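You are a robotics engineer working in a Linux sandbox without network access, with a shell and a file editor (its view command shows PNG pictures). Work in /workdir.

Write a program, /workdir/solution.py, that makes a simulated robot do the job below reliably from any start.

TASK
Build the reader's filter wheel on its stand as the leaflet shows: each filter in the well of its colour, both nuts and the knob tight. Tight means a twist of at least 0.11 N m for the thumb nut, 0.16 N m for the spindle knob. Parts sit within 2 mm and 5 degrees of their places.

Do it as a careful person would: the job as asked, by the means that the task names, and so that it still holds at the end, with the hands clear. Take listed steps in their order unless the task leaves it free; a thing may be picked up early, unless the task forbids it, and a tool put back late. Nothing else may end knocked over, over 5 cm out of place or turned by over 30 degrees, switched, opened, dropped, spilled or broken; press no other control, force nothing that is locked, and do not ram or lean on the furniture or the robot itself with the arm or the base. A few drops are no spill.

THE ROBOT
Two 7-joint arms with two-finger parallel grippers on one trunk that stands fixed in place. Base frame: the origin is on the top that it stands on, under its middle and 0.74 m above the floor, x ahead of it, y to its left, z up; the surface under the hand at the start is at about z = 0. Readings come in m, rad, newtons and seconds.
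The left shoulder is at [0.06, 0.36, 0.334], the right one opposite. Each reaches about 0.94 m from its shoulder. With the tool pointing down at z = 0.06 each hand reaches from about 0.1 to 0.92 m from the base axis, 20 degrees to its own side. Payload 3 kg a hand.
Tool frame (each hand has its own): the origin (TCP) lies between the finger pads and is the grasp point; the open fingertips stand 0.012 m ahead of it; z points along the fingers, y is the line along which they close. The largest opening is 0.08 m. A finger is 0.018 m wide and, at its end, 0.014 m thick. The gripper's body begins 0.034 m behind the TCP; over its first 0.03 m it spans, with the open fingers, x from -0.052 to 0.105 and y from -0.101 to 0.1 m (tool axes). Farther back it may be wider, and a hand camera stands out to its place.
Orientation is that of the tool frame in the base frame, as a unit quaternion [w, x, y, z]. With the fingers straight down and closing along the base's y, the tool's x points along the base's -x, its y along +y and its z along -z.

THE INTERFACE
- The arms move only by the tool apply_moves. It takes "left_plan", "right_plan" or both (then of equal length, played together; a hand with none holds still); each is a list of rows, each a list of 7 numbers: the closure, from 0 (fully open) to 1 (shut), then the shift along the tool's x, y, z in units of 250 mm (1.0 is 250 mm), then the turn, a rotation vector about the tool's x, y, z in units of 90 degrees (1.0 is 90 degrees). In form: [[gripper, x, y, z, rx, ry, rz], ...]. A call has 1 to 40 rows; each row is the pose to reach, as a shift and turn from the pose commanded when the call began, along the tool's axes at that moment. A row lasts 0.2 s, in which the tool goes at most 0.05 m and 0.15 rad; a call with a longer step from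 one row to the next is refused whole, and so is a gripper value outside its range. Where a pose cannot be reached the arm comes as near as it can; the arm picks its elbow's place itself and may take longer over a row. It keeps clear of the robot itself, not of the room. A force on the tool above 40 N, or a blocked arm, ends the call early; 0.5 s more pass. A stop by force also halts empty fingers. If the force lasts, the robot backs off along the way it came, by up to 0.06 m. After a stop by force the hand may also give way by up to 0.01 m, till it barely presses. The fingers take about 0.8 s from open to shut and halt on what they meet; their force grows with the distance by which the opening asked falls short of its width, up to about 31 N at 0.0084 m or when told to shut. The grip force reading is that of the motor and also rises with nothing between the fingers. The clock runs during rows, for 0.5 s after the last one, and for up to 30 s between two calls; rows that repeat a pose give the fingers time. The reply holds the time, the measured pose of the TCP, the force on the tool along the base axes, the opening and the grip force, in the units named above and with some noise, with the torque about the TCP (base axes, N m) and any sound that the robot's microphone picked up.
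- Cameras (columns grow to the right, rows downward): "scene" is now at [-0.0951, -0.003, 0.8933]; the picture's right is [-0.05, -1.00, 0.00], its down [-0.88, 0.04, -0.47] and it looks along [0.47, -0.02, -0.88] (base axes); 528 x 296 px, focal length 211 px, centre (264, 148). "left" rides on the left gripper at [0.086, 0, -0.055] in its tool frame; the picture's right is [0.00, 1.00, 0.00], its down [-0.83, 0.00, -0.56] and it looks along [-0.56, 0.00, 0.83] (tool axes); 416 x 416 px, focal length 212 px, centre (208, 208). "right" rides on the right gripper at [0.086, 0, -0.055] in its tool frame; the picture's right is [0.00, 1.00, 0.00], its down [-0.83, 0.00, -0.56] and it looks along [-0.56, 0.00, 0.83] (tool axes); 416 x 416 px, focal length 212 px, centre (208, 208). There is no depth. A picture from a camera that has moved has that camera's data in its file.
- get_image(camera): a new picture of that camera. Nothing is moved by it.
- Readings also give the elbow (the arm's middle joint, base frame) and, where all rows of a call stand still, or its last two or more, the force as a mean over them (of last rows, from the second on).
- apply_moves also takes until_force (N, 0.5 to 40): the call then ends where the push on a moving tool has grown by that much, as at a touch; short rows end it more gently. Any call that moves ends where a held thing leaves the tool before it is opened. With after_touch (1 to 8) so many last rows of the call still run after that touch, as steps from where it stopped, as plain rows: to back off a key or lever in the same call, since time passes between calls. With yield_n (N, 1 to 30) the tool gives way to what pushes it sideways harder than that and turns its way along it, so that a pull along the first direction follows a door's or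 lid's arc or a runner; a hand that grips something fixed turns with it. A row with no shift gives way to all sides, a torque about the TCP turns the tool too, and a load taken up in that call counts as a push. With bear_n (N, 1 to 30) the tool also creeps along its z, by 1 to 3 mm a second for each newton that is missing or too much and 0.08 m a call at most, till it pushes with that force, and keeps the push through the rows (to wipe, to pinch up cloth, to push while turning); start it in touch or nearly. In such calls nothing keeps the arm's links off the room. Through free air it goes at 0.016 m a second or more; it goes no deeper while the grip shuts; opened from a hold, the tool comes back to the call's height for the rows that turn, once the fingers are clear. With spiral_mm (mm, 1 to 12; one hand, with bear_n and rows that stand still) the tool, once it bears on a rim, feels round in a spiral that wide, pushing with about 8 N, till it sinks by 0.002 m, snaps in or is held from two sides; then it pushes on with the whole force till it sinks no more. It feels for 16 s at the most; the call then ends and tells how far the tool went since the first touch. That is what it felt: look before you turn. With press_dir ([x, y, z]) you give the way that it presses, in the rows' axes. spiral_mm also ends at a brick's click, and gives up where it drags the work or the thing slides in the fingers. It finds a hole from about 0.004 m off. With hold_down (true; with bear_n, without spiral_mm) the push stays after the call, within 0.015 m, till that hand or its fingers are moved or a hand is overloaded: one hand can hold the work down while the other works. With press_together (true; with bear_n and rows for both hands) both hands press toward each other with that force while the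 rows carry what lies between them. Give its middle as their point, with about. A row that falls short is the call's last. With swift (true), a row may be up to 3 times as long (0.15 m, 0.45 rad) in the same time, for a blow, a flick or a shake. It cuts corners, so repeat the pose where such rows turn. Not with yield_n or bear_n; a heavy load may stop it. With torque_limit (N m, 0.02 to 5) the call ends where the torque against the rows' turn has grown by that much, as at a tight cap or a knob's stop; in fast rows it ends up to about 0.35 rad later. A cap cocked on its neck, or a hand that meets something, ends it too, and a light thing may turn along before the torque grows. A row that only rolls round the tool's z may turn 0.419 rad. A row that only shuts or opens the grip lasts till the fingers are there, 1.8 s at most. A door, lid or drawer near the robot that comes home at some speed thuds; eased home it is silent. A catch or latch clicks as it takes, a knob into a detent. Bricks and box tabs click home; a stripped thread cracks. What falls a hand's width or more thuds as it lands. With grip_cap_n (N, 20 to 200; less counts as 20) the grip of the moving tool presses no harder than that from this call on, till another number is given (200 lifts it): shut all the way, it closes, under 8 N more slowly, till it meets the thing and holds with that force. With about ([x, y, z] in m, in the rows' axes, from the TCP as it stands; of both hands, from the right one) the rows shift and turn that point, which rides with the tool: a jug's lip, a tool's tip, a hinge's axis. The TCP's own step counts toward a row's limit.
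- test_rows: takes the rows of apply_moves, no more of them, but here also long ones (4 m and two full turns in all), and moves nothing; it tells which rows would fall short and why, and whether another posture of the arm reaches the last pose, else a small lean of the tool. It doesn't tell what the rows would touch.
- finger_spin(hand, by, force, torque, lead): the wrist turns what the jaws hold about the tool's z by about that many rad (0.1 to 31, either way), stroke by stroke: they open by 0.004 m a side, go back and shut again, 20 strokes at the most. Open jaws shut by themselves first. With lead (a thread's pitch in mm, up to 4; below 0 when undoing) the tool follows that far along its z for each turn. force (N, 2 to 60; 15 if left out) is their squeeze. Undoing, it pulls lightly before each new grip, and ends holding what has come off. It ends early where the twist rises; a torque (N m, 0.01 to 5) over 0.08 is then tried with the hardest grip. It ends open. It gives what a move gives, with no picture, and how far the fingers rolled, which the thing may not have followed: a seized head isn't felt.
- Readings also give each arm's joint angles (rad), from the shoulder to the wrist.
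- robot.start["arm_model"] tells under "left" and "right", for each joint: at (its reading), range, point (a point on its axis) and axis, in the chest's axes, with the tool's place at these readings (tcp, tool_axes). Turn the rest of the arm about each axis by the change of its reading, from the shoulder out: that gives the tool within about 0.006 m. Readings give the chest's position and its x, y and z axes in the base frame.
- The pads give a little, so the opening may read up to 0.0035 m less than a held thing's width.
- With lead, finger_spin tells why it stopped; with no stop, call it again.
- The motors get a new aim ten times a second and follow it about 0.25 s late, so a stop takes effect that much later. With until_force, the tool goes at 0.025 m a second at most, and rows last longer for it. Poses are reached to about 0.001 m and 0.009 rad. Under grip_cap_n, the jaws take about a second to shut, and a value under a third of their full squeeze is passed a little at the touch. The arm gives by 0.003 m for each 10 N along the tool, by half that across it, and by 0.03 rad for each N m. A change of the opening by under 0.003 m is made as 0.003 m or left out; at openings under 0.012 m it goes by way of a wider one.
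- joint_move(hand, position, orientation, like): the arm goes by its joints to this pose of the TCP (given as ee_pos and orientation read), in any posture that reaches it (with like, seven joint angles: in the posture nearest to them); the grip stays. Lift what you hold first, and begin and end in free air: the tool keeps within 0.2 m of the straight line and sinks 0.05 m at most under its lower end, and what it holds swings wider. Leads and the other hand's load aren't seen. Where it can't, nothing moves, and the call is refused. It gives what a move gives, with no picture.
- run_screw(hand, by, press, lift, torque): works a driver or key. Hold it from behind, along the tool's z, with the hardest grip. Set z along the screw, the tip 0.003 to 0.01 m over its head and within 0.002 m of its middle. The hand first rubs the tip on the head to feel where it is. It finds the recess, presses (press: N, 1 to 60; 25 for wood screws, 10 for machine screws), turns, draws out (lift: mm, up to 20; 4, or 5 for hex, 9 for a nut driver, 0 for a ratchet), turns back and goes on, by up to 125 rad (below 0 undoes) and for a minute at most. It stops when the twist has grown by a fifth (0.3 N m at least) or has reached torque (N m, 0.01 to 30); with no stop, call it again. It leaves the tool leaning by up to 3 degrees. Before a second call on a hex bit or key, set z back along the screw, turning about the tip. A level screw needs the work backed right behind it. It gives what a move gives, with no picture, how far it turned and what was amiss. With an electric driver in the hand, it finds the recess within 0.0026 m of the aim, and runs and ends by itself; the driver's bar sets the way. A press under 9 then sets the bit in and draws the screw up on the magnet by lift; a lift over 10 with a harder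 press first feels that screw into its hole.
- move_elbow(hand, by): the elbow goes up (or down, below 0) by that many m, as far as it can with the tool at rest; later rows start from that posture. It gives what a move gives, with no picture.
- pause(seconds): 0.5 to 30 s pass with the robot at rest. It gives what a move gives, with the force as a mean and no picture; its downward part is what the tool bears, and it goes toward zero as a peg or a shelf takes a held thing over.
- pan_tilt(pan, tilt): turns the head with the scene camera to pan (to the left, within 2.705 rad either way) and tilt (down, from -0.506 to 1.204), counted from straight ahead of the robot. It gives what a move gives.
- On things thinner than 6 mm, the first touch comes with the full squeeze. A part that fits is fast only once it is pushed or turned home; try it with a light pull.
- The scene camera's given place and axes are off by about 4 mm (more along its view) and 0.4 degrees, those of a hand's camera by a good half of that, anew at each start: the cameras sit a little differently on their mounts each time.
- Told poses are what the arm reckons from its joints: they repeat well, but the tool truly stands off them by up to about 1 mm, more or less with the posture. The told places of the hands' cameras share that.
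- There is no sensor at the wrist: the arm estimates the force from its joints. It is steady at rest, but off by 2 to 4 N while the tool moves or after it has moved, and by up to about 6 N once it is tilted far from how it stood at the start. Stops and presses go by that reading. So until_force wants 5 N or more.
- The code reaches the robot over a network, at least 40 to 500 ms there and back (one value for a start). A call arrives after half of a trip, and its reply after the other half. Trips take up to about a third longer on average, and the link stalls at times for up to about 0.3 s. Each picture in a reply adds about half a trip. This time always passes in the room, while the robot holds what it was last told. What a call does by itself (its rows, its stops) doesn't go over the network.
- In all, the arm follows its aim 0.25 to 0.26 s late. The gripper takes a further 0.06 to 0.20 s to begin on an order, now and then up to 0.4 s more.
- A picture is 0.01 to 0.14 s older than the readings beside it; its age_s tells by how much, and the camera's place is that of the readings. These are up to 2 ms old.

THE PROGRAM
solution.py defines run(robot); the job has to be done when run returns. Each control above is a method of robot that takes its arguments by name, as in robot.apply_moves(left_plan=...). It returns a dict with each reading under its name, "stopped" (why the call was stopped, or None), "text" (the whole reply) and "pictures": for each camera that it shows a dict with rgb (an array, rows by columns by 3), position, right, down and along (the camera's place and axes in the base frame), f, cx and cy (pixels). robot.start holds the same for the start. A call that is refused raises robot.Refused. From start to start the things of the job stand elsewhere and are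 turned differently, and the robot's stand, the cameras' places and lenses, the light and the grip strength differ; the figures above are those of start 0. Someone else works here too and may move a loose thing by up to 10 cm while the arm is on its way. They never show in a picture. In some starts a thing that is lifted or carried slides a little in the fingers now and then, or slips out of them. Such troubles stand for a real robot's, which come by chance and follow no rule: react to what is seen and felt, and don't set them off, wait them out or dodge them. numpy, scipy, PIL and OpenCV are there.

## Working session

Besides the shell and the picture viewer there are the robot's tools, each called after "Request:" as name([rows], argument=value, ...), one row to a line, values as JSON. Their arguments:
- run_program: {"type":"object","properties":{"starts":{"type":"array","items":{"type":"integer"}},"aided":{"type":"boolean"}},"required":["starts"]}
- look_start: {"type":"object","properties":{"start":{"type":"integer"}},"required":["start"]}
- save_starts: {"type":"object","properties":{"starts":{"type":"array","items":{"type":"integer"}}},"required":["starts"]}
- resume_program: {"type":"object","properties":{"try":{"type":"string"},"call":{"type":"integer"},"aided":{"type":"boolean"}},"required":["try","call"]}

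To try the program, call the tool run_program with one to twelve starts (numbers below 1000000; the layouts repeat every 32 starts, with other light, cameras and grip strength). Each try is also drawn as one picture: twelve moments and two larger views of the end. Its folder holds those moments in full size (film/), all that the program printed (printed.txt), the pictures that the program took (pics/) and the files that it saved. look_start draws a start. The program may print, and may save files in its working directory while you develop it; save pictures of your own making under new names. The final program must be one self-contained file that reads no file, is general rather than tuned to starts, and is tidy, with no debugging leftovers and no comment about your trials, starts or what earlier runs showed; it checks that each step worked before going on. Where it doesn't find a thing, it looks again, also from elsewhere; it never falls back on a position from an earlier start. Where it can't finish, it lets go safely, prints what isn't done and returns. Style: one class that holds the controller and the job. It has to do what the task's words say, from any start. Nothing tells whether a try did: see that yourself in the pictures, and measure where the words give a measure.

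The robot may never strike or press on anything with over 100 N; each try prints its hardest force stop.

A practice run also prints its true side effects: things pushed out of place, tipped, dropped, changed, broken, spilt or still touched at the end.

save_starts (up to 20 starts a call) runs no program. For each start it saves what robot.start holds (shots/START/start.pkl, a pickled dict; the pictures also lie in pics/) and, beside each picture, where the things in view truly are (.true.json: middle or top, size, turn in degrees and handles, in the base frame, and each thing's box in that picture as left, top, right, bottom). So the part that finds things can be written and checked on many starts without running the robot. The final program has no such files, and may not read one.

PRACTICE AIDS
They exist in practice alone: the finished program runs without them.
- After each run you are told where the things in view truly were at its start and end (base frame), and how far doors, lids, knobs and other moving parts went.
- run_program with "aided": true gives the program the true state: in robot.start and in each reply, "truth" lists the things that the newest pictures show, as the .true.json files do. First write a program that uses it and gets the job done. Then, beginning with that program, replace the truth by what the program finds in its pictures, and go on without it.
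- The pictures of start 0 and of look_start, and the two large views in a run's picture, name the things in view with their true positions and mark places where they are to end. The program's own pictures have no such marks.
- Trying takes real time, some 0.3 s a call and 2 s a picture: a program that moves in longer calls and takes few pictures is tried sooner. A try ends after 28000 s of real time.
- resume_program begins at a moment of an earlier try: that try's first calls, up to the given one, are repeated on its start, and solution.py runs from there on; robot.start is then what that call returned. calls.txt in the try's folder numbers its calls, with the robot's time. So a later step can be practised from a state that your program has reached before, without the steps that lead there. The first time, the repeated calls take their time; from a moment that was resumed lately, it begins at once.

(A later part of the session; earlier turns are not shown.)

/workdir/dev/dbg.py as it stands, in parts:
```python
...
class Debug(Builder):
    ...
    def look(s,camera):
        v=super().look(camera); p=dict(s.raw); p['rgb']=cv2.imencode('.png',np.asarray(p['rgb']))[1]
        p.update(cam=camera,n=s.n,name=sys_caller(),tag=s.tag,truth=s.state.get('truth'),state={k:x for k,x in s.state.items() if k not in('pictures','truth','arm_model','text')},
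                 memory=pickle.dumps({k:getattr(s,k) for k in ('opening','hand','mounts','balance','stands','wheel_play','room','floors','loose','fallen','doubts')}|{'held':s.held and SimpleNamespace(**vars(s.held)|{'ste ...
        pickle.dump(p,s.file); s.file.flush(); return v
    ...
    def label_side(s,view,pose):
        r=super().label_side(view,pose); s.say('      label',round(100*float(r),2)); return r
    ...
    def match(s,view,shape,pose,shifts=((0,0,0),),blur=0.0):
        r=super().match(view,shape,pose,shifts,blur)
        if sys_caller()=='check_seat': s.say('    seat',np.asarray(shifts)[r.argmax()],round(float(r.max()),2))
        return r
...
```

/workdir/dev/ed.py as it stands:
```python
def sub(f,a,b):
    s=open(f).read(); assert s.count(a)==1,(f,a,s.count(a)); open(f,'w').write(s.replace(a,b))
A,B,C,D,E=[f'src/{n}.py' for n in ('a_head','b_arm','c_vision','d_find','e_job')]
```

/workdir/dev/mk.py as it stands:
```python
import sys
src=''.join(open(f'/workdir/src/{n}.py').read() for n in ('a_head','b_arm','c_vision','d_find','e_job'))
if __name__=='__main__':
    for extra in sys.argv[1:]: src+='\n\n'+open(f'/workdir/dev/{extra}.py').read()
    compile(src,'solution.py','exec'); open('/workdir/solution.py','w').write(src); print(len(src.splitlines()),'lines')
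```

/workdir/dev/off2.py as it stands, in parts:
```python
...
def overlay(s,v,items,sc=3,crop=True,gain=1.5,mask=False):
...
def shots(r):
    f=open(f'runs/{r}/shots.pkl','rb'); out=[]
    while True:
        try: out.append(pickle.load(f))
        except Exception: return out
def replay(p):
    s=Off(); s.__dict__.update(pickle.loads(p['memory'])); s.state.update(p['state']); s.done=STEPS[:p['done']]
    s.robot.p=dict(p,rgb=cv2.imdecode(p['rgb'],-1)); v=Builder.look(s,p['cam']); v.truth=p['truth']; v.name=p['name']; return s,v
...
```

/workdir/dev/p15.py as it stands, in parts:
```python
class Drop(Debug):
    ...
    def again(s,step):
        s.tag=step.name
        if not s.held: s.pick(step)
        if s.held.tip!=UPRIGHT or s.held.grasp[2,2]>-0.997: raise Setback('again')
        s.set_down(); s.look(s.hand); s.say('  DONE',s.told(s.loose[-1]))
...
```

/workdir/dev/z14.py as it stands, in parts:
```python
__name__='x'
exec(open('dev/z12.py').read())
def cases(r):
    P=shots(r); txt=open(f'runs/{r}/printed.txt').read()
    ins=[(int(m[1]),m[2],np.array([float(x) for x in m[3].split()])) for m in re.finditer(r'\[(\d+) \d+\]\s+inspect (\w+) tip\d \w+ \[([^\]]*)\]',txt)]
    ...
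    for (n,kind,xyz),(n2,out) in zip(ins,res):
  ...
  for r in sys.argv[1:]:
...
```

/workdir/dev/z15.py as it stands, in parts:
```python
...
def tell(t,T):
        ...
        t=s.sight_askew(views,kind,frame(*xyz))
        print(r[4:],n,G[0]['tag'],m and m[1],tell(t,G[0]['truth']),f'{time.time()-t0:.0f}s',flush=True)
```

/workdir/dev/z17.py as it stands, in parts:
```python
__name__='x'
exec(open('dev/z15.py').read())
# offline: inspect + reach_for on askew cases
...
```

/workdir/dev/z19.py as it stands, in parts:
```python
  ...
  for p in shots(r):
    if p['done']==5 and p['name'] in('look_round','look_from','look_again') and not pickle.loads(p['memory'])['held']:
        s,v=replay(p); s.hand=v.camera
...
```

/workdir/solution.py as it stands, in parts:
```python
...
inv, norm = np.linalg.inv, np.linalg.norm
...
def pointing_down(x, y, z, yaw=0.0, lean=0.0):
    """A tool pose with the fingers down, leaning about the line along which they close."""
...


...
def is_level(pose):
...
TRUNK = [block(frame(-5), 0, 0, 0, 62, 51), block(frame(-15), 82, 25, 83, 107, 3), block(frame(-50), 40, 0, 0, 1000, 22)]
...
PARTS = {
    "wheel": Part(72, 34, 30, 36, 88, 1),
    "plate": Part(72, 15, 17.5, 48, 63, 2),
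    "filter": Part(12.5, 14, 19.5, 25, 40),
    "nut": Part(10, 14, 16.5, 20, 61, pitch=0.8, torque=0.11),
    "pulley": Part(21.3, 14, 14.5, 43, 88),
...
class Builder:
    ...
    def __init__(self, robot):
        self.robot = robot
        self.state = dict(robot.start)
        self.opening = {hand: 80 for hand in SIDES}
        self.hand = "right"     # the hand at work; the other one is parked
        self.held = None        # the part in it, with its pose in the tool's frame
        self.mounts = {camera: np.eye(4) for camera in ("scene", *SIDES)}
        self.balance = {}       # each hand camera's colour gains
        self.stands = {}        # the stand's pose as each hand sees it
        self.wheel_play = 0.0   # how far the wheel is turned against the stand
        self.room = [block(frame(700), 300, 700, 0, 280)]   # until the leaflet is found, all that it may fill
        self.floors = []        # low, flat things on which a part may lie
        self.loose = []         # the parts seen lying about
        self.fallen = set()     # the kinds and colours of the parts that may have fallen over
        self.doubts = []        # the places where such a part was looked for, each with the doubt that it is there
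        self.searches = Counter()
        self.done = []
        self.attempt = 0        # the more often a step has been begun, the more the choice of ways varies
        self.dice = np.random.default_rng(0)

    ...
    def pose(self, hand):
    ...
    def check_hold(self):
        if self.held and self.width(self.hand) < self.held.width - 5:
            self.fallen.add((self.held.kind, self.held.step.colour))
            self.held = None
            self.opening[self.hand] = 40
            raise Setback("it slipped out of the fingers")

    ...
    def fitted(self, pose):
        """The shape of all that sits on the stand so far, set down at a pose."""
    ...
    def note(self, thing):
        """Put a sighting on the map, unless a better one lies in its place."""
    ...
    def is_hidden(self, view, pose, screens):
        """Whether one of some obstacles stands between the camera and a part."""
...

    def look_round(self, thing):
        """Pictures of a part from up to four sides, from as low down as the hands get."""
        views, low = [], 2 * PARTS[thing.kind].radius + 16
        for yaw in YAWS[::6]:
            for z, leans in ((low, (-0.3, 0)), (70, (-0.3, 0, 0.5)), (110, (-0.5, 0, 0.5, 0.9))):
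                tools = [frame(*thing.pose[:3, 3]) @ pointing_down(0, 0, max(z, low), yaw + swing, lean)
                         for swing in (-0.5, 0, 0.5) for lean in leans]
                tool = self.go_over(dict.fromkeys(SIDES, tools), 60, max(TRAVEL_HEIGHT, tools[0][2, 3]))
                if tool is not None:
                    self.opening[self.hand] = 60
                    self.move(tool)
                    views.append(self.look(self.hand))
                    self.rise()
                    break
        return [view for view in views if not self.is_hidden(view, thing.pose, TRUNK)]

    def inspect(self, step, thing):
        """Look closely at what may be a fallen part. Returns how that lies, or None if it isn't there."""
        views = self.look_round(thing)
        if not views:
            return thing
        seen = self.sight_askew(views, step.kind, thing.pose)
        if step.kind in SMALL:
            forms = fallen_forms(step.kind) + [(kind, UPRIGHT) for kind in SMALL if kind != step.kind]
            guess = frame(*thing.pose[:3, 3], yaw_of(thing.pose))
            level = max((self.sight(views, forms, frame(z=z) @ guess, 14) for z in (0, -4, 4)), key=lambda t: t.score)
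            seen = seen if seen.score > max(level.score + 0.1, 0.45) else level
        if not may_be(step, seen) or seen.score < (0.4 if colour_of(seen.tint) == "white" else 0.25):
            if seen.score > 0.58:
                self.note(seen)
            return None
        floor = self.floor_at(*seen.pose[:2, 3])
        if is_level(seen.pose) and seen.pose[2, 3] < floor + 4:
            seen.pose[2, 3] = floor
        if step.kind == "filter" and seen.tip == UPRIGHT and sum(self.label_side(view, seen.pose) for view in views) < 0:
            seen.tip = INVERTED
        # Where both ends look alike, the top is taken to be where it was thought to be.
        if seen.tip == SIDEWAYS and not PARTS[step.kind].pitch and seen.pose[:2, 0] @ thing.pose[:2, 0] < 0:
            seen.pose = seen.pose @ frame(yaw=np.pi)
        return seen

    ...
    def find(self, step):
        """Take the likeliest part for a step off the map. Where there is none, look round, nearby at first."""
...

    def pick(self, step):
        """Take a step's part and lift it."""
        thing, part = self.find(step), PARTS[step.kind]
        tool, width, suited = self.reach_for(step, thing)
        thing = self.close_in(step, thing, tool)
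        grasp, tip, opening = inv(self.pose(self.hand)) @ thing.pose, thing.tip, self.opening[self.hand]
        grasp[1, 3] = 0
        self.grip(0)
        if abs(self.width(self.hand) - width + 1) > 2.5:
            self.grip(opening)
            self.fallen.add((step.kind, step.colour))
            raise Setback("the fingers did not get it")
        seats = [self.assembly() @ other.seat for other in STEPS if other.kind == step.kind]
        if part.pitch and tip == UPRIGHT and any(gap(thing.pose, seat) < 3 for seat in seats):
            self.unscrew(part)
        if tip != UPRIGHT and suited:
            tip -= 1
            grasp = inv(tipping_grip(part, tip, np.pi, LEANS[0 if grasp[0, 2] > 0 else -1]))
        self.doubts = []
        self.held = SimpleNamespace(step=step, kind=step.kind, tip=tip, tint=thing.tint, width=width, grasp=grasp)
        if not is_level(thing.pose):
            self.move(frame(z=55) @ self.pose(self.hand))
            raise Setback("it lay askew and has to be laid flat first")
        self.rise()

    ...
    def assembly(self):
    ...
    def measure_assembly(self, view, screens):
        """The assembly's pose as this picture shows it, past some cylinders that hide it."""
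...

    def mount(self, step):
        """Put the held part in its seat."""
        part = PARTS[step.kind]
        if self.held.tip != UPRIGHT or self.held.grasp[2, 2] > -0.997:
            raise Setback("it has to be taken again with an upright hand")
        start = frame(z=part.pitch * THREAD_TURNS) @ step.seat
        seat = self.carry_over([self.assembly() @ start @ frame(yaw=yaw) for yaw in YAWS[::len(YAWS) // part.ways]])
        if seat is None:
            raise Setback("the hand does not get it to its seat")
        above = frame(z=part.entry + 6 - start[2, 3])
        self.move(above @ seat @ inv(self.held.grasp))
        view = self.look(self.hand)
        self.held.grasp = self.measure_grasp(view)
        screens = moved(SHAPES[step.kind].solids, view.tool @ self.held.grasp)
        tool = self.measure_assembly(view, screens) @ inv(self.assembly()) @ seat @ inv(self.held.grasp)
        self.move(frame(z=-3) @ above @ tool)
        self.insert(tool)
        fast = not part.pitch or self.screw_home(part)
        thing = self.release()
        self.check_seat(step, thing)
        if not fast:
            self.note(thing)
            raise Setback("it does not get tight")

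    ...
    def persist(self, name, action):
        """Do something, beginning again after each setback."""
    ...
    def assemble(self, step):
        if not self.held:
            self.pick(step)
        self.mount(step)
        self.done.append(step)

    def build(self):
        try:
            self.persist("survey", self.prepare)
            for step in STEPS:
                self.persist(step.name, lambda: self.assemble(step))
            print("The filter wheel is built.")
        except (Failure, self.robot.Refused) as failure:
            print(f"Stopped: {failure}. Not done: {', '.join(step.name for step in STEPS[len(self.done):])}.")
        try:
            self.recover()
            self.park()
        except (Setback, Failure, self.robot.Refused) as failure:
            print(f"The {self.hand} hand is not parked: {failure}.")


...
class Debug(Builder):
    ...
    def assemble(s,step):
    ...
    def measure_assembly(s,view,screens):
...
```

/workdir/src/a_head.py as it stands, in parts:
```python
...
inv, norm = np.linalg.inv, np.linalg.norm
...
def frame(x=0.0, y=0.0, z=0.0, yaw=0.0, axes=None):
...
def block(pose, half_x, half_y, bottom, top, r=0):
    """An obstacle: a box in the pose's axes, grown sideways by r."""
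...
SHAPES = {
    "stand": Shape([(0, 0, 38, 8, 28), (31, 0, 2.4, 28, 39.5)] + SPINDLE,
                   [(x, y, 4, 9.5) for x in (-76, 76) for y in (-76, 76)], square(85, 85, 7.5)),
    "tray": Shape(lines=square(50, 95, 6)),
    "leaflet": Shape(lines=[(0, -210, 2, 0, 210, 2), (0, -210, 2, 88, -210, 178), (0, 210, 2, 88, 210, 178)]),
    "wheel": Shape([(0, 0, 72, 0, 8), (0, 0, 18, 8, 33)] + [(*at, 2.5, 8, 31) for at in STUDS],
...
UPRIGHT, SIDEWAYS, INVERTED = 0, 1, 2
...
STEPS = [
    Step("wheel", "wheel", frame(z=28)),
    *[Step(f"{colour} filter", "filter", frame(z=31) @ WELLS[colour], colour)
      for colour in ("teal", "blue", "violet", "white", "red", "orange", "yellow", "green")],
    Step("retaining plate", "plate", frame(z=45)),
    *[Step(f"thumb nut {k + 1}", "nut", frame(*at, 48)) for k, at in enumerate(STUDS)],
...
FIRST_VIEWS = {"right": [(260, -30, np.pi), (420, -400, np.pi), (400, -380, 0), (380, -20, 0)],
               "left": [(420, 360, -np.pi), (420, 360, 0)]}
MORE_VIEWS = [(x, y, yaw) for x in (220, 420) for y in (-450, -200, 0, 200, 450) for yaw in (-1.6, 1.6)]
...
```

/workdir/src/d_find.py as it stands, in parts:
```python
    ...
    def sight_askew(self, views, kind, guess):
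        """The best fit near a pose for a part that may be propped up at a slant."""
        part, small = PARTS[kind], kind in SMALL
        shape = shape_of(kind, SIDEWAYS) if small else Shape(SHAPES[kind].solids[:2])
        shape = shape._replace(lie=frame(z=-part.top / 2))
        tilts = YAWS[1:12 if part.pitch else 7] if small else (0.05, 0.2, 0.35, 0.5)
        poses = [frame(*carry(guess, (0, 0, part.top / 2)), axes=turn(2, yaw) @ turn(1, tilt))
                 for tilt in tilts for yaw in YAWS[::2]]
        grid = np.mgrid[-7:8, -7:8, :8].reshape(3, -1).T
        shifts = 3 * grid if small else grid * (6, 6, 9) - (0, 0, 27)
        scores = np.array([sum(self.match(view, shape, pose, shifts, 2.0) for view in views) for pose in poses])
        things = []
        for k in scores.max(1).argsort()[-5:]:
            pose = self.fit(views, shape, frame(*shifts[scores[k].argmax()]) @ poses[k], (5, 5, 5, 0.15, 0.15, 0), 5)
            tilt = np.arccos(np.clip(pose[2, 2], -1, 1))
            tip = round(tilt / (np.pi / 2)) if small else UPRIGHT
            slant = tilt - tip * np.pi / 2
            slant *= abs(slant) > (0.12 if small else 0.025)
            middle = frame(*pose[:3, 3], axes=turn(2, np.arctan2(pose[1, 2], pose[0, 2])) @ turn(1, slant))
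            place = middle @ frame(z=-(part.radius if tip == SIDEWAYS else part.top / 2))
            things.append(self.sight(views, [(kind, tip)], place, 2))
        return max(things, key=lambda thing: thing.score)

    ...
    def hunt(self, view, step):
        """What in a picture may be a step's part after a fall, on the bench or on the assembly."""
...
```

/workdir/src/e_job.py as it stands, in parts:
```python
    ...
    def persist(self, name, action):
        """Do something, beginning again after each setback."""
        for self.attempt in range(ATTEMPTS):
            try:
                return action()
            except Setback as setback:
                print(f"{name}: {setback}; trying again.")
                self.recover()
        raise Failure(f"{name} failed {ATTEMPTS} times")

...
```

```bash
cd /workdir; cat > /tmp/e4.py <<'EOF'
exec(open('dev/ed.py').read())
sub(D,"if small else (0.05, 0.2, 0.35, 0.5)","if small else np.arange(0.05, 1, 0.15)")
EOF
python3 /tmp/e4.py
cat > dev/z20.py <<'EOF'
__name__='x'
exec(open('dev/z15.py').read())
r='025_start0'
for n,kind,xyz,out,G in cases(r):
    if norm(xyz[:2]-(290,-25))>40: continue
    V=[replay(p) for p in G]; s=V[-1][0]; views=[v for _,v in V]; t0=time.time()
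    t=s.sight_askew(views,kind,frame(*xyz)); print(n,xyz,tell(t,G[0]['truth']),f'{time.time()-t0:.0f}s',[round(float(s.match(v,SHAPES['wheel'],t.pose)[0]),2) for v in views],flush=True)
ims=[overlay(s,v,[(SHAPES['wheel'],t.pose)],sc=2,crop=False) for v in views]
cv2.imwrite('v/a.png',np.vstack([np.hstack(ims[:2]),np.hstack(ims[2:4])])[...,::-1])
for p in [p for p in shots(r) if p['name']=='look_from' and p['n']>55][:5]:
    s,v=replay(p); t0=time.time(); L=s.hunt(v,STEPS[0]); print(r,p['n'],v.tool[:2,3].round(),f'{time.time()-t0:.0f}s',*['\n    '+tell(t,p['truth']) for t in L],flush=True)
EOF
python3 dev/z20.py
```

```text
66 [295.7 -28.9  48. ] wheel white 0.58 c [285. -21.  67.] tip 0 slant 39 TRUE [([284.0, -22.0, 66.0], 39)] 12s [0.64, 0.44, 0.63, 0.61]
154 [292.8 -33.6  46.8] wheel white 0.60 c [284. -22.  66.] tip 0 slant 38 TRUE [([284.0, -22.0, 66.0], 39)] 11s [0.74, 0.57, 0.58, 0.53]
268 [293.6 -26.5  49. ] wheel white 0.70 c [283. -22.  67.] tip 0 slant 39 TRUE [([284.0, -22.0, 66.0], 39)] 10s [0.73, 0.68, 0.68, 0.69]
025_start0 57 [311. -60.] 3s
025_start0 59 [310. -60.] 5s
025_start0 62 [260. -30.] 5s
025_start0 64 [380. -20.] 6s 
    wheel white 0.42 c [502. 320.  37.] tip 0 slant 58 TRUE []
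025_start0 66 [220.   0.] 3s 
    wheel white 0.73 c [285. -22.  67.] tip 0 slant 38 TRUE [([284.0, -22.0, 66.0], 39)]
```

```bash
cd /workdir; cat > /tmp/e5.py <<'EOF'
exec(open('dev/ed.py').read())
sub(A,'''        self.searches = Counter()
''','''        self.searches = Counter()   # how often each of them has been searched for in vain
        self.shaken = False     # whether a part has fallen since the filters were last looked at
''')
sub(B,'''            self.fallen.add((self.held.kind, self.held.step.colour))
            self.held = None
''','''            self.fallen.add((self.held.kind, self.held.step.colour))
            self.held, self.shaken = None, True
''')
sub(D,'''    def look_round(self, thing):
        """Pictures of a part from up to four sides, from as low down as the hands get."""
        views, low = [], 2 * PARTS[thing.kind].radius + 16
''','''    def look_round(self, kind, pose):
        """Pictures of a part from up to four sides, from as low down as the hands get."""
        views, low = [], 2 * PARTS[kind].radius + 16
''')
sub(D,"tools = [frame(*thing.pose[:3, 3]) @ pointing_down(0, 0, max(z, low), yaw + swing, lean)","tools = [frame(*pose[:3, 3]) @ pointing_down(0, 0, max(z, low), yaw + swing, lean)")
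sub(D,"if not self.is_hidden(view, thing.pose, TRUNK)]","if not self.is_hidden(view, pose, TRUNK)]")
sub(D,"views = self.look_round(thing)","views = self.look_round(step.kind, thing.pose)")
sub(E,'''    def pick(self, step):
        """Take a step's part and lift it."""
        thing, part = self.find(step), PARTS[step.kind]
''','''    def pick(self, step, thing):
        """Take a step's part and lift it."""
        part = PARTS[step.kind]
''')
sub(E,'''    def mount(self, step):''','''    def check_filters(self):
        """Whether all filters still sit in their wells. One that has been knocked out has to be done again."""
        views = self.look_round("wheel", self.assembly() @ self.done[0].seat)
        assemblies = [self.measure_assembly(view, []) for view in views]
        count, self.shaken = len(self.done), False
        for step in self.done[1:]:
            shape = SHAPES["filter"]._replace(screens=self.fitted(inv(step.seat)).solids)
            if views and all(self.match(view, shape, at @ step.seat)[0] < 0.4 for view, at in zip(views, assemblies)):
                print(f"The {step.name} has been knocked out of its seat.")
                self.done.remove(step)
                self.fallen.add((step.kind, step.colour))
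        return len(self.done) == count

    def mount(self, step):''')
sub(E,'''        if not self.held:
            self.pick(step)
        self.mount(step)
        self.done.append(step)
''','''        if not self.held:
            thing = self.find(step)
            on_bench = is_level(thing.pose) and thing.pose[2, 3] < 10
            if step.kind == "plate" and on_bench and self.shaken and not self.check_filters():
                self.note(thing)
                return
            self.pick(step, thing)
        self.mount(step)
        self.done.append(step)

    def pending(self):
        return [step for step in STEPS if step not in self.done]
''')
sub(E,'''            for step in STEPS:
                self.persist(step.name, lambda: self.assemble(step))
''','''            while self.pending():
                step = self.pending()[0]
                self.persist(step.name, lambda: self.assemble(step))
''')
sub(E,"for step in STEPS[len(self.done):])","for step in self.pending())")
EOF
python3 /tmp/e5.py; python3 dev/mk.py; awk 'length>120{print FILENAME":"FNR": "$0}' src/*.py; python3 -m pyflakes solution.py 2>&1 | head; python3 - <<'EOF'
import re,ast
s=open('/workdir/solution.py').read()
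t=ast.parse(s)
names=set()
for n in ast.walk(t):
    if isinstance(n,(ast.FunctionDef,ast.ClassDef)): names.add(n.name)
    if isinstance(n,ast.Name) and isinstance(n.ctx,ast.Store): names.add(n.id)
    if isinstance(n,ast.arg): names.add(n.arg)
print([n for n in names if len(re.findall(r'\b'+n+r'\b',s))<2])
EOF
```

```text
1356 lines
src/a_head.py:143: TRUNK = [block(frame(-5), 0, 0, 0, 62, 51), block(frame(-15), 82, 25, 83, 107, 3), block(frame(-50), 40, 0, 0, 1000, 22)]
src/b_arm.py:144:         """Bring a hand over the best of the tool poses listed for each. Returns that pose, or None if none can be had."""
src/d_find.py:29:             best = np.maximum(best, cv2.filter2D(field[..., 0], -1, ring.real) + cv2.filter2D(field[..., 1], -1, ring.imag))
src/d_find.py:203:         if step.kind == "filter" and seen.tip == UPRIGHT and sum(self.label_side(view, seen.pose) for view in views) < 0:
src/d_find.py:243:         self.room = [block(slope, 85, 210, -100, 297 + doubt, doubt), block(stand @ frame(-900), 500, 2000, 0, 2000, 10),
src/d_find.py:244:                      block(stand @ frame(0, -1100), 2000, 500, 0, 2000, 10), block(stand @ frame(0, 1120), 2000, 500, 0, 180)]
src/d_find.py:272:         places += sorted(MORE_VIEWS + FIRST_VIEWS["left"] + FIRST_VIEWS["right"], key=lambda p: norm(p[:2] - tool[:2, 3]))
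python3.13: No module named pyflakes
['__init__', 'run']Traceback (most recent call last):
  File "/tmp/e5.py", line 2, in <module>
    sub(A,'''        self.searches = Counter()
    ~~~^^^^^^^^^^^^^^^^^^^^^^^^^^^^^^^^^^^^^^^
    ''','''        self.searches = Counter()   # how often each of them has been searched for in vain
    ^^^^^^^^^^^^^^^^^^^^^^^^^^^^^^^^^^^^^^^^^^^^^^^^^^^^^^^^^^^^^^^^^^^^^^^^^^^^^^^^^^^^^^^^^^^^^^^^^
            self.shaken = False     # whether a part has fallen since the filters were last looked at
            ^^^^^^^^^^^^^^^^^^^^^^^^^^^^^^^^^^^^^^^^^^^^^^^^^^^^^^^^^^^^^^^^^^^^^^^^^^^^^^^^^^^^^^^^^
    ''')
    ^^^^
  File "<string>", line 2, in sub
AssertionError: ('src/a_head.py', '        self.searches = Counter()\n', 0)
```

```bash
cd /workdir; sed -i "s/^sub(A,'''        self.searches/sub(B,'''        self.searches/" /tmp/e5.py; python3 /tmp/e5.py; cat > /tmp/e6.py <<'EOF'
exec(open('dev/ed.py').read())
sub(A,'''TRUNK = [block(frame(-5), 0, 0, 0, 62, 51), block(frame(-15), 82, 25, 83, 107, 3), block(frame(-50), 40, 0, 0, 1000, 22)]''',
'''TRUNK = [block(frame(-5), 0, 0, 0, 62, 51), block(frame(-15), 82, 25, 83, 107, 3),
         block(frame(-50), 40, 0, 0, 1000, 22)]''')
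sub(B,'''Bring a hand over the best of the tool poses listed for each. Returns that pose, or None if none can be had.''','''Bring a hand over the best of the tool poses listed for each. Returns that pose, or None.''')
sub(D,'''            best = np.maximum(best, cv2.filter2D(field[..., 0], -1, ring.real) + cv2.filter2D(field[..., 1], -1, ring.imag))
''','''            score = cv2.filter2D(field[..., 0], -1, ring.real) + cv2.filter2D(field[..., 1], -1, ring.imag)
            best = np.maximum(best, score)
''')
sub(D,'''        if step.kind == "filter" and seen.tip == UPRIGHT and sum(self.label_side(view, seen.pose) for view in views) < 0:
            seen.tip = INVERTED
''','''        if step.kind == "filter" and seen.tip == UPRIGHT:
            seen.tip = INVERTED if sum(self.label_side(view, seen.pose) for view in views) < 0 else UPRIGHT
''')
sub(D,'''        self.room = [block(slope, 85, 210, -100, 297 + doubt, doubt), block(stand @ frame(-900), 500, 2000, 0, 2000, 10),
                     block(stand @ frame(0, -1100), 2000, 500, 0, 2000, 10), block(stand @ frame(0, 1120), 2000, 500, 0, 180)]
''','''        self.room = [block(slope, 85, 210, -100, 297 + doubt, doubt),
                     block(stand @ frame(-900), 500, 2000, 0, 2000, 10),
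                     block(stand @ frame(0, -1100), 2000, 500, 0, 2000, 10),
                     block(stand @ frame(0, 1120), 2000, 500, 0, 180)]
''')
sub(D,'''        places += sorted(MORE_VIEWS + FIRST_VIEWS["left"] + FIRST_VIEWS["right"], key=lambda p: norm(p[:2] - tool[:2, 3]))
''','''        places += sorted(sum(FIRST_VIEWS.values(), MORE_VIEWS), key=lambda place: norm(place[:2] - tool[:2, 3]))
''')
sub(E,'''                return action()
            except Setback as setback:''','''                return action()
            except (Setback, self.robot.Refused) as setback:''')
EOF
python3 /tmp/e6.py; sed -i "s/'fallen','doubts')/'fallen','doubts','shaken')/" dev/dbg.py; python3 dev/mk.py; awk 'length>120{print FILENAME":"FNR": "$0}' src/*.py; sed -n '/def __init__/,/# ----/p' src/b_arm.py; sed -n '/- the job/,$p' src/e_job.py
```

```text
1383 lines
    def __init__(self, robot):
        self.robot = robot
        self.state = dict(robot.start)
        self.opening = {hand: 80 for hand in SIDES}
        self.hand = "right"     # the hand at work; the other one is parked
        self.held = None        # the part in it, with its pose in the tool's frame
        self.mounts = {camera: np.eye(4) for camera in ("scene", *SIDES)}
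        self.balance = {}       # each hand camera's colour gains
        self.stands = {}        # the stand's pose as each hand sees it
        self.wheel_play = 0.0   # how far the wheel is turned against the stand
        self.room = [block(frame(700), 300, 700, 0, 280)]   # until the leaflet is found, all that it may fill
        self.floors = []        # low, flat things on which a part may lie
        self.loose = []         # the parts seen lying about
        self.fallen = set()     # the kinds and colours of the parts that may have fallen over
        self.doubts = []        # the places where such a part was looked for, each with the doubt that it is there
        self.searches = Counter()   # how often each of them has been searched for in vain
        self.shaken = False     # whether a part has fallen since the filters were last looked at
        self.done = []
        self.attempt = 0        # the more often a step has been begun, the more the choice of ways varies
        self.dice = np.random.default_rng(0)

    # ---------------------------------------------------------------- moves
    # ---------------------------------------------------------------- the job

    def recover(self):
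        """Get the hand up and empty."""
        try:
            self.rise()
            if self.held:
                self.set_down()
        except Setback as setback:
            print(f"Making way: {setback}.")

    def persist(self, name, action):
        """Do something, beginning again after each setback."""
        for self.attempt in range(ATTEMPTS):
            try:
                return action()
            except (Setback, self.robot.Refused) as setback:
                print(f"{name}: {setback}; trying again.")
                self.recover()
        raise Failure(f"{name} failed {ATTEMPTS} times")

    def prepare(self):
        for self.hand in SIDES:
            self.rise(370)
        for self.hand in sorted(SIDES, key=lambda hand: SIDES[hand] * self.pose(hand)[1, 3]):
            self.park()
        self.survey(pan=0.25 * (0, 1, -1)[self.attempt % 3])

    def assemble(self, step):
        if not self.held:
            thing = self.find(step)
            on_bench = is_level(thing.pose) and thing.pose[2, 3] < 10
            if step.kind == "plate" and on_bench and self.shaken and not self.check_filters():
                self.note(thing)
                return
            self.pick(step, thing)
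        self.mount(step)
        self.done.append(step)

    def pending(self):
        return [step for step in STEPS if step not in self.done]

    def build(self):
        try:
            self.persist("survey", self.prepare)
            while self.pending():
                step = self.pending()[0]
                self.persist(step.name, lambda: self.assemble(step))
            print("The filter wheel is built.")
        except (Failure, self.robot.Refused) as failure:
            print(f"Stopped: {failure}. Not done: {', '.join(step.name for step in self.pending())}.")
        try:
            self.recover()
            self.park()
        except (Setback, Failure, self.robot.Refused) as failure:
            print(f"The {self.hand} hand is not parked: {failure}.")


def run(robot):
    Builder(robot).build()
```

```bash
cd /workdir; python3 dev/mk.py dbg
```

```text
1455 lines
```

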